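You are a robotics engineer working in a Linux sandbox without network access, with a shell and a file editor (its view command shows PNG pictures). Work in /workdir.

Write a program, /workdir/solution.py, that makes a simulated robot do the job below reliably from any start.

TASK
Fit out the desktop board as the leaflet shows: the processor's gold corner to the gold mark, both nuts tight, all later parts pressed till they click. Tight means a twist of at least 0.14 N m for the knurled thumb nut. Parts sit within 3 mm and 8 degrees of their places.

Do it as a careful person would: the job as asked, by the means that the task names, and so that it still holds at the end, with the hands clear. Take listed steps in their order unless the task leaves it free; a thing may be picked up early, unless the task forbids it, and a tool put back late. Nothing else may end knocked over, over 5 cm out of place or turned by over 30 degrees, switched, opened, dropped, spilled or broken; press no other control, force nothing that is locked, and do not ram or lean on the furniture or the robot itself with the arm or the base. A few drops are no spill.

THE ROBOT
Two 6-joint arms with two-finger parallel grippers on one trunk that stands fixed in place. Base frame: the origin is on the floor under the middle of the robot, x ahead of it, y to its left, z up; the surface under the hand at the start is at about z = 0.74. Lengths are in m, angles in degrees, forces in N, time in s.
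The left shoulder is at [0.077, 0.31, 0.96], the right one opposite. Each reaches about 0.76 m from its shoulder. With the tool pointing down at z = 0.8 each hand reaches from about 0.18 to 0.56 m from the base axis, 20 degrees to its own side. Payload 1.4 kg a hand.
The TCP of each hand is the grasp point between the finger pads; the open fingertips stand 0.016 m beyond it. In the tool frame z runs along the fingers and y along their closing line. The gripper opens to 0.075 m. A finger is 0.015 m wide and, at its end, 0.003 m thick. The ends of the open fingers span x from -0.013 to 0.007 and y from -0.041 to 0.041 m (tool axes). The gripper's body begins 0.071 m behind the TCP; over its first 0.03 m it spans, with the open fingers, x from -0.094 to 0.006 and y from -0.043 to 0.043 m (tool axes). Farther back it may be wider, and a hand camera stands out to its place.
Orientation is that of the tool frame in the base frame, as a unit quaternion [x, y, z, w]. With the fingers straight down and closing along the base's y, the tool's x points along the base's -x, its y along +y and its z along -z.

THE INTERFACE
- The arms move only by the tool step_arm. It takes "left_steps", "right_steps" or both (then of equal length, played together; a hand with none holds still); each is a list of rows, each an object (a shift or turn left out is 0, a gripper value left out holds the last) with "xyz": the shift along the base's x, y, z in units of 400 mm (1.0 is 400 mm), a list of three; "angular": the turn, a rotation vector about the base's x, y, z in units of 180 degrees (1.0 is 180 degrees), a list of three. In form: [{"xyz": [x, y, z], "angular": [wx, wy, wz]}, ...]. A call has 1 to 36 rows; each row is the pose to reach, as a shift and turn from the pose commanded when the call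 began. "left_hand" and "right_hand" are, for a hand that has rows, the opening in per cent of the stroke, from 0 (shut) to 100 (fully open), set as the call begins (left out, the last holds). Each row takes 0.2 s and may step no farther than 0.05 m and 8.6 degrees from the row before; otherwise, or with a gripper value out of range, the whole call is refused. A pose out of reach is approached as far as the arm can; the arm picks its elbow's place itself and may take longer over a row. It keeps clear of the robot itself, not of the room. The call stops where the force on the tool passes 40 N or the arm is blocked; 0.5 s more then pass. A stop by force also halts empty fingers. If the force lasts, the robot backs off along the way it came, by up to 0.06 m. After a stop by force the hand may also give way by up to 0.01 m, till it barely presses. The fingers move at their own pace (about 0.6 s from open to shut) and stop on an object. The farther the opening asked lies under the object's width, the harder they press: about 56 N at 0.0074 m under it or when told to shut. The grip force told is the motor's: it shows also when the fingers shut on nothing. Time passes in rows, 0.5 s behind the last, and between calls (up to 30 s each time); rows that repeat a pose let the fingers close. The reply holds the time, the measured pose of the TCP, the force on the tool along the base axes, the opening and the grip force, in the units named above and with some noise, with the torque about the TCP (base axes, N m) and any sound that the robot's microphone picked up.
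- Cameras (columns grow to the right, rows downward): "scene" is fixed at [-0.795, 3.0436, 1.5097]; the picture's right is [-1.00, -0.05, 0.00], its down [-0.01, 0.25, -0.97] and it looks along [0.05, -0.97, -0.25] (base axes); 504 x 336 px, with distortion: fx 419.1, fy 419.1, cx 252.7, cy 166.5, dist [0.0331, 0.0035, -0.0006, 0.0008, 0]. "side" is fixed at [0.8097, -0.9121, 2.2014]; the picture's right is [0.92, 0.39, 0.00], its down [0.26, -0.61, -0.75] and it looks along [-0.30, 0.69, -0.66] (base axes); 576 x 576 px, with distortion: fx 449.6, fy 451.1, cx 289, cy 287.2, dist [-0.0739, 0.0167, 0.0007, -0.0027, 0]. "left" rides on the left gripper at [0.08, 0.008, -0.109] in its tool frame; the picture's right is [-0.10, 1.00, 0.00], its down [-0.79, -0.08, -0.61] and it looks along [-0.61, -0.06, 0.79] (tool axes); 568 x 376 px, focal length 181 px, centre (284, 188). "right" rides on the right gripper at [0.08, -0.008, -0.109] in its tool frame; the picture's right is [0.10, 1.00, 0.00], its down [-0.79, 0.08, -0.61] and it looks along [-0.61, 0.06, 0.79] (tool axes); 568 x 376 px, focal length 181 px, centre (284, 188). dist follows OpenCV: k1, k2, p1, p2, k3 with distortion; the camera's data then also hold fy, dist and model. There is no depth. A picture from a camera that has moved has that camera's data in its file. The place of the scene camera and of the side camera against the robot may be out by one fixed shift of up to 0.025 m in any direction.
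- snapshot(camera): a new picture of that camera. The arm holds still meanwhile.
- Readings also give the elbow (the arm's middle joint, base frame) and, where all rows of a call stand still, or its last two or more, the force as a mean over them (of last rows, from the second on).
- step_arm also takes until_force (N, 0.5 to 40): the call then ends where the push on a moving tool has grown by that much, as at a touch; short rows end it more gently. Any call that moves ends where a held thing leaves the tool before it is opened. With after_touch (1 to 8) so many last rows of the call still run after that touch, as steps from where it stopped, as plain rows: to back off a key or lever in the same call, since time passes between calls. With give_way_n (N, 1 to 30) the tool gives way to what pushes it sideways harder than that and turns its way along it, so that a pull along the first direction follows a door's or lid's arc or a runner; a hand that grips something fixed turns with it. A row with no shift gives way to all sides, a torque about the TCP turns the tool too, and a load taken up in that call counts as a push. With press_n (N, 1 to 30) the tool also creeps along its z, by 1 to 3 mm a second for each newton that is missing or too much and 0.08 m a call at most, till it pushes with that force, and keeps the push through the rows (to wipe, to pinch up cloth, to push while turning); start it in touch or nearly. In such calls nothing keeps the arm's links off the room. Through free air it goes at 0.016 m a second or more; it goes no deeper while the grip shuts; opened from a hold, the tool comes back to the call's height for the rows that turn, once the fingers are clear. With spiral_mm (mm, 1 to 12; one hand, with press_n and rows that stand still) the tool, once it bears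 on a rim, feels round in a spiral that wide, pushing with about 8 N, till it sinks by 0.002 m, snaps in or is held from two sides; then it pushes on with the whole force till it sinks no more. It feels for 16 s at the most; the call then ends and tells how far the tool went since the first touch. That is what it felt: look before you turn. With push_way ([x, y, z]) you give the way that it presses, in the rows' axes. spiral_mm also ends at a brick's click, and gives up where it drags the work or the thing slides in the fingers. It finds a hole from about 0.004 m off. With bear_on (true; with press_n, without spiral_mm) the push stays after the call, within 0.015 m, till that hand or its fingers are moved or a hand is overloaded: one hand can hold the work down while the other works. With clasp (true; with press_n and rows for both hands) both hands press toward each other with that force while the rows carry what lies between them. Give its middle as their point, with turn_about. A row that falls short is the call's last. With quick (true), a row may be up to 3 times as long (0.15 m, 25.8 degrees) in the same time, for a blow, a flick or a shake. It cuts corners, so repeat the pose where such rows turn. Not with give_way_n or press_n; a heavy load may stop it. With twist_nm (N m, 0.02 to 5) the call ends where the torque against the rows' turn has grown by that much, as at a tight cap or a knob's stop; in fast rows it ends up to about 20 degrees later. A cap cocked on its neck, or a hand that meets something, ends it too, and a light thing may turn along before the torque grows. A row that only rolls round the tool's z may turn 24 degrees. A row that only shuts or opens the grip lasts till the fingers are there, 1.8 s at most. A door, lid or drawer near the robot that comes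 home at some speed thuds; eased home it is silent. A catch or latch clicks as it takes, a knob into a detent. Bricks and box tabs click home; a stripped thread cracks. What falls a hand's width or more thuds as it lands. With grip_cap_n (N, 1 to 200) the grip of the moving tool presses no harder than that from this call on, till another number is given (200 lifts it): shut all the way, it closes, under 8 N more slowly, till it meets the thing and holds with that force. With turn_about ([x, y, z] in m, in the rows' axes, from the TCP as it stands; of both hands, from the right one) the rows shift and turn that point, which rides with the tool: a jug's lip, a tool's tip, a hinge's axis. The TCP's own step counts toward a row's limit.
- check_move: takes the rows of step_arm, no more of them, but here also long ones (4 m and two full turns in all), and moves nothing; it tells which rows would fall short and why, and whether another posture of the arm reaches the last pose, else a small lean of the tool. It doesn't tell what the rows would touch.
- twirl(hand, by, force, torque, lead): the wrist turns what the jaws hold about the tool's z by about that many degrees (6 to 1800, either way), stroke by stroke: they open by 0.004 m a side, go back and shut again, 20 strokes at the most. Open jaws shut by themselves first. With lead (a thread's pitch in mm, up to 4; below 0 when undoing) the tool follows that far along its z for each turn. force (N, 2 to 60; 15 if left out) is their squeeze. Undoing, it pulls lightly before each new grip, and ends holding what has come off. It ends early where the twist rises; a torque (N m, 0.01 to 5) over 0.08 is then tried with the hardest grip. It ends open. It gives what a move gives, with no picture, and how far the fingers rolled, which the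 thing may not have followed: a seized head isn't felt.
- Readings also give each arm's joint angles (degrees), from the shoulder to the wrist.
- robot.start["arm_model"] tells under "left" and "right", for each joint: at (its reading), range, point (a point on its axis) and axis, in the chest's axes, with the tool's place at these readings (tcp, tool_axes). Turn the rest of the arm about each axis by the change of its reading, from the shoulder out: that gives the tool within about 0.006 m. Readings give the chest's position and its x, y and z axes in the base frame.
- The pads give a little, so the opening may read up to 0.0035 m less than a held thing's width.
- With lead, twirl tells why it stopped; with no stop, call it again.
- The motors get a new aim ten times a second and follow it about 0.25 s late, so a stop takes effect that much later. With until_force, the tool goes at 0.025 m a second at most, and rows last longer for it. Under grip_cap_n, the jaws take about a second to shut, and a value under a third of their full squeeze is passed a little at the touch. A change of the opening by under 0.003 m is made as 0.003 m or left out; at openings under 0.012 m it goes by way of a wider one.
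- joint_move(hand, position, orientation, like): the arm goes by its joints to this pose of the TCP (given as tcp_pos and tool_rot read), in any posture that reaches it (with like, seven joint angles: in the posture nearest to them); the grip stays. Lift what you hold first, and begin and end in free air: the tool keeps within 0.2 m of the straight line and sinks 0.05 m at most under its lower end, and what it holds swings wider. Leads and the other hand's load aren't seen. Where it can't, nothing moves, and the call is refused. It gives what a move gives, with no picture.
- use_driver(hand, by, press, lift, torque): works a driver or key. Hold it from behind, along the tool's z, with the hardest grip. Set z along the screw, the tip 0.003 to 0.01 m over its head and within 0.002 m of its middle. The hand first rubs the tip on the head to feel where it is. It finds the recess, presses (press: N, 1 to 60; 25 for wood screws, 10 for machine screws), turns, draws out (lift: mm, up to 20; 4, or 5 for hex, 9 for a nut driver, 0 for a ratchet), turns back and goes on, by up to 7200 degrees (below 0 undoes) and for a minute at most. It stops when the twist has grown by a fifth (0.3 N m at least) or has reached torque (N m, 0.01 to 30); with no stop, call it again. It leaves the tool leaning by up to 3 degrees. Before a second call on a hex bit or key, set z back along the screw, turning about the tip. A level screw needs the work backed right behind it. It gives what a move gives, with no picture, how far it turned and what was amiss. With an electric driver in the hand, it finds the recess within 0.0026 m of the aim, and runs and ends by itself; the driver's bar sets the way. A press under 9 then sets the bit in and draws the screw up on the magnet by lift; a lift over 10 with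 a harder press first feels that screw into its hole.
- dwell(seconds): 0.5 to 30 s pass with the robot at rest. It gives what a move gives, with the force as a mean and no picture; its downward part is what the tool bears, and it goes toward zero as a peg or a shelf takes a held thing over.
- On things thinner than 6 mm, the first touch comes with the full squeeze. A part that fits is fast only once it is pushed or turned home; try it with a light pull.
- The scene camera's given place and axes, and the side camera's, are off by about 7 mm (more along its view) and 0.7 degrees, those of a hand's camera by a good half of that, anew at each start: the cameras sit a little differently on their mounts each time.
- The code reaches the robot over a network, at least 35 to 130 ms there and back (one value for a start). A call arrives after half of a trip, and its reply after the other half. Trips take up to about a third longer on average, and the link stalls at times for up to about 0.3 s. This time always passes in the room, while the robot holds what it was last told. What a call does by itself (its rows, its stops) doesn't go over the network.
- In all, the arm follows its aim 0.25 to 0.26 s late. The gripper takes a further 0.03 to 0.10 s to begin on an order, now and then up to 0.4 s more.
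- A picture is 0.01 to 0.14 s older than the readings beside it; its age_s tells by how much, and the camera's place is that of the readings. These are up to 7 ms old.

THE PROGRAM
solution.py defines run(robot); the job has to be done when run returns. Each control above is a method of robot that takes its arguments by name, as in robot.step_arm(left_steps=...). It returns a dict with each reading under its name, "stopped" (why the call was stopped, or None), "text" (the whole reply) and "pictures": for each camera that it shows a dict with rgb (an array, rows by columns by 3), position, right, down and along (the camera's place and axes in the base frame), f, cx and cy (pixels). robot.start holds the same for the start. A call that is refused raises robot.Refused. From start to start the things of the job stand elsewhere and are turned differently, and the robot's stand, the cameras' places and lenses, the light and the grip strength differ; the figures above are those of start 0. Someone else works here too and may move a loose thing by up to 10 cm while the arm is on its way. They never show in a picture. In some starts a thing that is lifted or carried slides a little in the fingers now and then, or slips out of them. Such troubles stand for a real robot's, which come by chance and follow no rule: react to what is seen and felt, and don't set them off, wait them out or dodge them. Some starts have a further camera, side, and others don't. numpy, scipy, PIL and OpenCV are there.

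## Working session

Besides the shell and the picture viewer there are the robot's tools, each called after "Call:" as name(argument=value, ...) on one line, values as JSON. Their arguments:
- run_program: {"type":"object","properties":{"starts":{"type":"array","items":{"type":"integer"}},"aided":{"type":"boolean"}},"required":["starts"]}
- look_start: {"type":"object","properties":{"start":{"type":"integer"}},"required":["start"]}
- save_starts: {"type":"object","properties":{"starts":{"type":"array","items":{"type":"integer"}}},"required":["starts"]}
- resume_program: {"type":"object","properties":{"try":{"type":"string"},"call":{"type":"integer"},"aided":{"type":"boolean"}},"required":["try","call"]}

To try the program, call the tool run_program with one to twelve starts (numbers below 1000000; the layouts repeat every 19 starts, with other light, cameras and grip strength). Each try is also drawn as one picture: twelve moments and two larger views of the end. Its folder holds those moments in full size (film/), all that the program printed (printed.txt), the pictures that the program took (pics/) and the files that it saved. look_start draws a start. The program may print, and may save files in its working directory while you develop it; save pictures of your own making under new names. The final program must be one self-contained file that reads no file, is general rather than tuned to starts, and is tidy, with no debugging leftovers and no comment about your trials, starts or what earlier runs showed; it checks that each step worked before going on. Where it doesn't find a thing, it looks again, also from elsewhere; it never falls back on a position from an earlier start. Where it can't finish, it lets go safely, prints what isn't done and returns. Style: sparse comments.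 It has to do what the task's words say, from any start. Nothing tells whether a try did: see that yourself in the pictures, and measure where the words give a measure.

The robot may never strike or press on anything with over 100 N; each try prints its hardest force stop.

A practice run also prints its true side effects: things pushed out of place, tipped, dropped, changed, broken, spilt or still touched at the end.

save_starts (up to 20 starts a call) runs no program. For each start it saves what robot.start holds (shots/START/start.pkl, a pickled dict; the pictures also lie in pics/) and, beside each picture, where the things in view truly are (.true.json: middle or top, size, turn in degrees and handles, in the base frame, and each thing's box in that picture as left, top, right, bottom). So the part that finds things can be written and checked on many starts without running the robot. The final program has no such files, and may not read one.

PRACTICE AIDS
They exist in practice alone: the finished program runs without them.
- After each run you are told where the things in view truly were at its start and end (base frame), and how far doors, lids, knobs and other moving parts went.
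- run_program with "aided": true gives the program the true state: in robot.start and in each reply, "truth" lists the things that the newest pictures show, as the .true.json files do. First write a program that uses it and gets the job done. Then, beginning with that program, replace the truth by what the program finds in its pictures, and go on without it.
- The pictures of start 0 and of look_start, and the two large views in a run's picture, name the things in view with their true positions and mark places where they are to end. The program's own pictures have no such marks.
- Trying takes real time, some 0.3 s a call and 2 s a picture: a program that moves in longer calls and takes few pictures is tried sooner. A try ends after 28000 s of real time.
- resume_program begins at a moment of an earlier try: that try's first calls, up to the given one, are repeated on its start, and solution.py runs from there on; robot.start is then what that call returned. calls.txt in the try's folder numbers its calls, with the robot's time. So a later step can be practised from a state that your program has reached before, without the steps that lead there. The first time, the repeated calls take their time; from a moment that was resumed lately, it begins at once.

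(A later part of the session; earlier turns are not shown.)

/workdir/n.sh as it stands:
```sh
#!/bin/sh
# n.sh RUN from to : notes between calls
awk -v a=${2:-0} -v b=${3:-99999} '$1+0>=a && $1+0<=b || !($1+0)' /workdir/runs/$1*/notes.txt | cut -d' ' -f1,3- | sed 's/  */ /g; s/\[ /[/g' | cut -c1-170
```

```bash
cd /workdir && grep -h "!! " runs/039*/notes.txt | sed 's/^[0-9]* [0-9]*s !! //; s/[0-9.]\+/N/g' | cut -c1-130 | sort | uniq -c | sort -rn | head -24; cat tools/shots.py
```

```text
     68 heard: snap
     27 stopped in row N (right hand): the arm was blocked (hand on something outside)
     24 stopped in row N (right hand): the torque grew by the amount asked
     23 stopped in row N (left hand): the arm was blocked
     21 stopped in row N (left hand): the arm was blocked (hand on something outside)
     14 stopped in row N (left hand): the torque grew by the amount asked
     12 right hand out of reach, approached as far as the arm can: row N (row N: the arm would meet the other arm; short by N m and N degr
      9 the right upper arm leant on something, up to N N
      6 left hand out of reach, approached as far as the arm can: row N (row N: the arm would meet the robot's body; short by N m and N de
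      4 stopped in row N (right hand): the held thing left the tool
      4 stopped in row N (right hand): the force on the tool passed its limit at N N (the readings are from after the stop)
      4 stopped in row N (right hand): the arm was blocked
      4 right hand out of reach, approached as far as the arm can: row N (row N: the arm would meet the robot's body; short by N m and N d
      4 left hand out of reach, approached as far as the arm can: row N (row N: the arm would meet the other arm; short by N m and N degre
      3 right hand out of reach, approached as far as the arm can: row N (row N: the arm can't take that pose from this posture; short by 
      2 stopped in row N (left hand): the held thing left the tool
      2 left hand out of reach, approached as far as the arm can: row N (row N: joint N, N at its end (N is at the shoulder); short by N m
      2 heard: snap | stopped in row N (left hand): the arm was blocked (hand on something outside)
      2 heard: snap | stopped in row N (left hand): the arm was blocked
      1 the left forearm leant on something, up to N N
      1 stopped in row N (right hand): the arm was blocked (arm near the robot's body)
      1 stopped in row N (left hand): the force on the tool passed its limit at N N (the readings are from after the stop)
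      1 heard: thud, thud, thud, thud
      1 heard: thud, thud, thud | stopped in row N (left hand): the held thing left the tool
# usage: shots.py RUN cols zoom call[r|f]...   draws noted views with their fitted models
import sys
exec(open('/workdir/tools/base.py').read());exec(open('/workdir/src/z_dev.py').read())
run=glob.glob('runs/%s*'%sys.argv[1])[0];SH,LG,RU=logs(os.path.basename(run));K={k.name:k for s in leaflet() for k in s}
cols,k=int(sys.argv[2]),float(sys.argv[3]);ims=[];lab=[]
for a in sys.argv[4:]:
    raw=a.endswith('r');full=a.endswith('f');n=int(a.rstrip('rf'))
    for c,name,v,show in SH:
        if c==n:
            th=[(K[m[0]].model if m else BOARD,T) for m,T in show]
            if full or not th: fr=(0,0,568,376);z=1
            else:
                px=project(v['camera'],apply(th[0][1],th[0][0].middle));h=int(210/k);u,w=int(np.clip(px[0],h,568-h)),int(np.clip(px[1],h,376-h));fr=(u-h,w-h,u+h,w+h);z=int(k)
            ims.append(outline(v['pixels'] if v['pixels'].ndim==3 else cv2.imdecode(v['pixels'],1),[] if raw else th[:1],v['camera'],fr,z));lab.append('%d %s'%(c,name))
sheet(ims,cols,'v/a.png',1,lab)
```

```bash
cd /workdir && ./n.sh 039_start58 65 102 | cut -c1-150 | grep -v "board" | head -32; python3 tools/shots.py 039_start58 4 4 86 87 86r 87r; sed -n '/^def board_solids/,/^BOARD/p' src/c_models.py | head -50; sed -n '/^def pocket/,/^def slot/p' src/c_models.py | head -20
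```

```text
65 examine processor ((1.06 0.88 1)) at[405 -283 753] z[0. 0. 1.] y[0.05 1. -0. ]
65 plan 1.49 False
65 pick processor right at[404 -285 769] z[0.01 0.26 -0.97] y[1. -0.05 -0. ] 40.0mm 56.0mm 11.0mm
68 again 0.90/0.83/1.0 [0.6 -1.1 0.4 0.4 -0.2 -0.2]
69 arrive [0.3 -0.9 1. ]mm
70 shut 39.0mm [40.]mm 57
72 in hand 0.94/0.79/1.0 [-0.2 0.3 0.5 0.1 1.5 -0.3]
72 next [1.07] 1.07 False
73 watch at[450 42 867] z[0.78 -0.1 -0.62] y[0.33 0.9 0.27]
76 in hand 0.77/0.81/0.9 [-0.1 0.4 -0.4 0.2 0.5 -0.2]
76 in hand 0.77/0.81/0.9 [-0.1 0.4 -0.4 0.2 0.5 -0.2]
77 line up [-0.1 0.4]mm 2.8mm
79 in hand 0.76/0.76/0.9 [0.3 0.4 0.2 0.1 1.9 -0.8]
79 in hand 0.76/0.76/0.9 [0.3 0.4 0.2 0.1 1.9 -0.8]
79 line up [0.9 -0.4]mm 2.6mm
80 line up [0.5 -0.2]mm 3.2mm
82 in hand 0.76/0.74/0.9 [0.2 0.3 0.3 0.4 0.6 -0.8]
82 in hand 0.76/0.74/0.9 [0.2 0.3 0.3 0.4 0.6 -0.8]
82 line up [0.3 -0.1]mm 3.3mm
87 in hand 0.77/0.72/1.0 [0.9 0.4 -0.1 0.2 2. -1.6]
87 in hand 0.77/0.72/1.0 [0.9 0.4 -0.1 0.2 2. -1.6]
87 peck [0. 0. 0.]mm 1.7mm [0.3 0.6 2.5 0.6 -0.2 0.9] [5.8 0.2 12.4]
90 line up [-0.2 -1.2]mm 3.6mm
91 line up [-0.7 -0.5]mm 4.3mm
93 in hand 0.78/0.79/1.0 [-0.1 0.4 0.1 -0.6 1.6 -0.9]
93 in hand 0.78/0.79/1.0 [-0.1 0.4 0.1 -0.6 1.6 -0.9]
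93 line up [-0.2 -1.5]mm 3.6mm
94 line up [-0.1 0.2]mm 4.2mm
96 in hand 0.77/0.76/1.0 [0.4 0.4 0. -0. 1. -1.3]
96 in hand 0.77/0.76/1.0 [0.4 0.4 0. -0. 1. -1.3]
96 line up [-0.2 0.7]mm 4.4mm
101 in hand 0.74/0.76/1.0 [0.4 0.5 0.1 -0.2 1.4 -0.7]
def board_solids():
    solids = [box(244, 244, (-1.6, 0), BLUE), box(255, 255, (-14, -8.7), BLACK), box(23, 299, (-14, -10.5), BLACK)]
    solids += [disc((0, y), 9, (-11, -7.2), WHITE) for y in (-139.7, 139.7)]
    solids += [disc((x, y), 6, (0, 1.5), SILVER, hard=False) for x in (-116, 116) for y in (-116, 116)]
    solids += tray(SOCKET, (40.5, 40.5), 3, 3, 5.7, WHITE, 20) + tray((62, 38), (36.6, 36.6), 1.9, 1.5, 4, BLACK, 20)
    solids += tray((14, -20), (22.6, 80.7), 1.9, 2, 9, BLACK, 34) + [box(22, (22.3, 27.5), (0, 5.5), WHITE, (14, 0))]
    solids += tray((104, 102), (12.8, 12.8), 2, 1, 4.3, WHITE)
    for y in (18, -48):
        solids += tray((-109, y), (14.6, 56.6), 1.8, 1, 3.5, BLACK, 26)
    for at, length in (((58, -14), 27.4), ((54, -70), 31.4), ((62, 98), 19.4), ((104, 66), 19.4), ((108, -50), 89.4)):
        solids += slot(at, (7.4, length), 6.2, WHITE, 1.8)
    solids += slot((18, 50), (8.1, 24.3), 8.5, BLACK, 2)
    for y, colour in ((106, WHITE), (96, BLACK), (86, WHITE), (76, BLACK)):
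        solids += slot((-42, y), (138.2, 7.5), 6, colour, 2.4)
        solids += [box(5, 7.5, (0, 10.6), colour, (-42 + x, y)) for x in (-71.6, 71.6)]
    for at in STUDS:
        solids += [disc(at, 9, (0, 13.8), STEEL), disc(at, 5, (13.8, 31.5), SILVER)]
    for x, length, height in ((-16, 24, 27.6), (-46, 22, 15.6), (-72, 18, 29.6), (-96, 18, 25.6)):
        solids.append(box(length, 22, (0, height), SILVER, (x, -111)))
    for k in range(10):
        at = (-93.5, 38 - 13 * k)
        solids += [disc(at, 6.1, (0, 6.8), SILVER, sides=8), disc(at, 4.2, (0, 6.85), (160, 70, 75), 2, False, 8)]
    return solids + [prism([(-85, 28.5), (-85, 16), (-72.5, 16)], 2, (0, 0.05), GOLD, False)]


BOARD = Model(board_solids())
```

View /workdir/v/a.png

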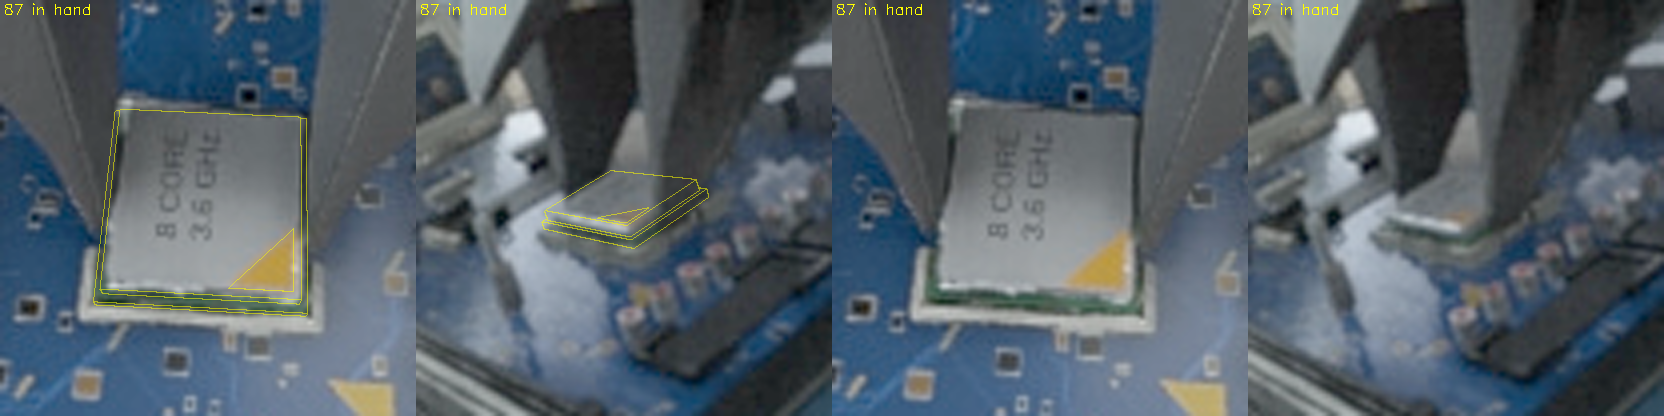

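```bash
cd /workdir && f(){ ./n.sh 039_start$1 $2 $3 | grep -v " board \| saved \| line up" | sed 's/  */ /g; s/\[ /[/g' | cut -c1-${4:-135}; }; f 57 863 900 | head -24; echo; f 64 1036 1062 | head -14; echo; f 58 1186 1215 | head -20
```

```text
863 ===== clock cell 0
864 !! right hand out of reach, approached as far as the arm can: row 12 (row 12: the arm would meet the other arm; short by 0.022 m an
864 REFUSED stay
866 STUCK the right arm met something on its way
871 examine clock cell ((0.88 0.79 1)) at[586 234 745] z[0.02 0.01 1. ] y[-0.01 1. -0.01]
871 plan 1.40 False
871 pick clock cell left at[586 236 770] z[-0.01 -0.58 -0.81] y[1. 0.01 -0.02] 3.2mm 19.2mm 13.2mm
874 again 0.66/0.62/0.9! [4.4 -3.7 -0.2 -0.5 1. 5.5]
875 arrive [0.2 -2.5 3.2]mm
877 again 0.57/0.64/1.0! [3.2 -5.7 0.4 0.1 0. -6. ]
878 arrive [4. -11. 3.8]mm
880 again 0.47/0.57/1.0! [11.1 -3.8 -0. -0.2 0.9 5.5]
883 examine clock cell ((0.99 0.80 1)) at[587 237 745] z[0. 0.01 1. ] y[0.02 1. -0.01]
883 plan 2.14 False
883 pick clock cell left at[587 232 773] z[-0.01 -0.19 -0.98] y[-1. 0.02 0. ] 3.2mm 19.2mm 11.0mm
887 again 0.48/0.50/0.3! [1.6 -1.9 -0. 0. 0.2 -1.3]
890 examine clock cell ((0.78 0.74 1)) at[589 236 745] z[0. 0.01 1. ] y[-0.02 1. -0.01]
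890 plan 2.73 False
890 pick clock cell left at[589 244 773] z[-0. -0.19 -0.98] y[-1. -0.02 0. ] 3.2mm 19.2mm 11.2mm
893 again 0.36/0.61/1.0 [-1.2 0.8 0. 0. 0. -0.4]
896 examine clock cell ((0.47 0.40 1)) at[588 239 745] z[0. 0.01 1. ] y[-0.02 1. -0.01]
900 examine clock cell ((0.82 0.69 1)) at[586 237 745] z[0.01 0.01 1. ] y[0.02 1. -0.01]
900 plan 3.73 False
900 pick clock cell left at[586 239 770] z[-0.01 0.16 -0.99] y[1. -0.02 -0.01] 3.2mm 19.2mm 14.0mm

1036 pressed right at[403 -172 795] z[0. 0. -1.] y[-0.58 0.82 -0. ] True
1036 ===== clock cell 0
1039 examine clock cell ((0.88 0.69 1)) at[542 92 746] z[0. -0. 1.] y[-0.03 1. 0. ]
1039 plan 3.13 False
1039 pick clock cell left at[542 101 773] z[0.02 -0.64 -0.77] y[1. 0.03 -0. ] 3.2mm 19.2mm 11.0mm
1042 again 0.39/0.64/0.9! [0.8 -1.7 -0.3 0.1 -0.8 -7.2]
1045 examine clock cell ((0.83 0.70 1)) at[542 90 746] z[0. -0. 1.] y[-0.06 1. 0. ]
1045 plan 6.34 False
1045 pick clock cell left at[541 98 771] z[0.03 -0.64 -0.77] y[1. 0.06 -0. ] 3.2mm 19.2mm 13.5mm
1048 again 0.61/0.71/0.8! [0.9 0.7 -0.2 -0.4 -0.5 8.9]
1049 arrive [-0.4 -1. 1.6]mm
1051 again 0.44/0.45/0.8 [-0.6 -0.1 -0.1 0. -0. 0.2]
1054 examine clock cell ((0.85 0.84 1)) at[543 91 746] z[0. -0. 1.] y[-0.04 1. 0. ]
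1054 plan 5.36 False

1186 ===== clock cell 0
1189 examine clock cell ((0.83 0.53 1)) at[572 122 745] z[0.02 -0. 1. ] y[0.07 1. 0. ]
1189 plan 24 True
1189 pick clock cell left at[573 132 773] z[-0.07 -0.76 -0.64] y[1. -0.07 -0.02] 3.2mm 19.2mm 9.0mm
1192 again 0.48/0.84/1.0! [2.5 -1.5 0.3 -0.6 -1.2 -10.8]
1193 arrive [1.6 -65.4 16.6]mm
1195 again 0.41/0.62/0.7! [0.2 -6.7 0.5 0.4 0.4 -9.3]
1198 examine clock cell ((0.66 0.80 1)) at[572 123 746] z[0.03 0.02 1. ] y[0.11 0.99 -0.02]
1198 plan 18.47 True
1198 pick clock cell left at[570 124 767] z[0.31 -0.06 -0.95] y[0.11 0.99 -0.02] 20.1mm 36.1mm 18.1mm
1201 again 0.39/0.65/0.7 [-1.1 -1.6 0.1 -0.1 -0. 0.5]
1204 examine clock cell ((0.78 0.81 1)) at[572 120 746] z[0.03 0.02 1. ] y[0.09 1. -0.03]
1204 plan 22 True
1204 pick clock cell left at[570 121 767] z[0.31 -0.05 -0.95] y[0.09 1. -0.03] 20.1mm 36.1mm 18.1mm
1207 again 0.53/0.89/0.8 [-0.9 2.8 -0.1 -0.1 -0. 0.2]
1208 arrive [-0.5 0.2 0.4]mm
1209 shut 26.0mm [20.1]mm 57
1214 examine clock cell ((0.76 0.86 1)) at[572 121 746] z[0.03 0.02 1. ] y[0.12 0.99 -0.03]
1214 plan 26 True
1214 pick clock cell left at[570 122 767] z[0.31 -0.07 -0.95] y[0.12 0.99 -0.03] 20.1mm 34.5mm 18.2mm
```

```bash
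cd /workdir && for r in runs/039*; do grep -B2 "STUCK.*met something" $r/notes.txt | grep "!!" | head -3 | sed "s|^|${r: -2} |; s/ hand out of reach, approached as far as the arm can//" | cut -c1-190; done; grep -h "leant" runs/039*/notes.txt | cut -c1-120 | head -4
```

```text
57 864 2192s !! right: row 12 (row 12: the arm would meet the other arm; short by 0.022 m and 5.0 degrees)
59 717 1824s !! right: row 22 (row 22: the arm would meet the other arm; short by 0.037 m and 6.0 degrees)
59 720 1827s !! right: row 3 (row 3: the arm would meet the other arm; short by 0.022 m and 3.0 degrees)
59 733 1832s !! right: row 1 (row 1: the arm would meet the other arm; short by 0.037 m and 6.0 degrees)
60 449 1169s !! left: row 29 (row 29: the arm would meet the robot's body; short by 0.006 m and 1.0 degrees)
60 456 1193s !! left: row 29 (row 29: the arm would meet the robot's body; short by 0.007 m and 1.0 degrees)
64 1115 2260s !! left: row 30 (row 30: the arm would meet the robot's body; short by 0.016 m and 0.0 degrees)
64 1122 2284s !! left: row 30 (row 30: the arm would meet the robot's body; short by 0.017 m and 0.0 degrees)
66 1356 3051s !! right: row 24 (row 24: the arm would meet the robot's body; short by 0.016 m and 0.0 degrees)
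70 941 2381s !! left: row 29 (row 29: the arm would meet the robot's body; short by 0.006 m and 2.0 degrees)
71 287 758s !! stopped in row 32 (right hand): the arm was blocked (arm near the robot's body)
71 294 786s !! right: row 32 (row 32: the arm would meet the robot's body; short by 0.021 m and 3.0 degrees)
71 301 813s !! right: row 32 (row 32: the arm would meet the robot's body; short by 0.019 m and 2.0 degrees)
1473 3189s !! the left forearm leant on something, up to 19 N
1476 3193s !! the right upper arm leant on something, up to 6 N
1477 3196s !! the right upper arm leant on something, up to 8 N
1478 3198s !! the right upper arm leant on something, up to 7 N
```

```bash
cd /workdir && ls && wc -l src/*.py && df -h . | tail -1
```

```text
__pycache__
b.sh
boards.pkl
caldata.pkl
data
dev
e1.py
e2.py
e3.py
e4.py
e5.py
kin8.pkl
look.py
mk.sh
n.sh
pics
poses8.pkl
pv.py
runs
sfm.py
sfm8.pkl
shots
show.py
solution.py
src
start0
t46.py
t50.py
t51.py
t52.py
t53.py
t54.py
t55.py
t56.py
t57.py
t58.py
t59.py
t60.py
t61.py
t62.py
t65.py
t66.py
t67.py
t68.py
t69.py
t70.py
t71.py
t72.py
t73.py
t74.py
t75.py
t76.py
t77.py
t78.py
t79.py
t80.py
t81.py
t82.py
t83.py
t84.py
t85.py
t86.py
t87.py
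t88.py
t89.py
t90.py
t91.py
t92.py
t93.py
t94.py
tab.py
tools
v
vw.py
x10.py
x11.py
x12.py
x5.py
x6.py
x7.py
x8.py
x9.py
xlib.py
   160 src/a_geom.py
   131 src/b_render.py
   185 src/c_models.py
   156 src/d_track.py
   158 src/e_calib.py
   106 src/f_arm.py
    93 src/g_terrain.py
   208 src/h_find.py
   115 src/h_seek.py
    91 src/i_kinds.py
   183 src/j_scene.py
   116 src/k_grasp.py
   168 src/l_plan.py
   253 src/m_hand.py
   275 src/n_look.py
   265 src/o_pick.py
   206 src/p_seat.py
   132 src/q_job.py
   116 src/z_dev.py
  3117 total
# NOTES (dev only)
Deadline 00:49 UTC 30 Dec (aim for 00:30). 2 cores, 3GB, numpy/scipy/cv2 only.
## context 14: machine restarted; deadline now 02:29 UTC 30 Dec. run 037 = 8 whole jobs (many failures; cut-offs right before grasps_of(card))
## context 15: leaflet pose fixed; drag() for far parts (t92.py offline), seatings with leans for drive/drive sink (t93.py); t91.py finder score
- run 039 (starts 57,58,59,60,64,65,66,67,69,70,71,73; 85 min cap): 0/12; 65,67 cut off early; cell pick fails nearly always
/dev/vda        252G  7.3G   74G   9% /
```

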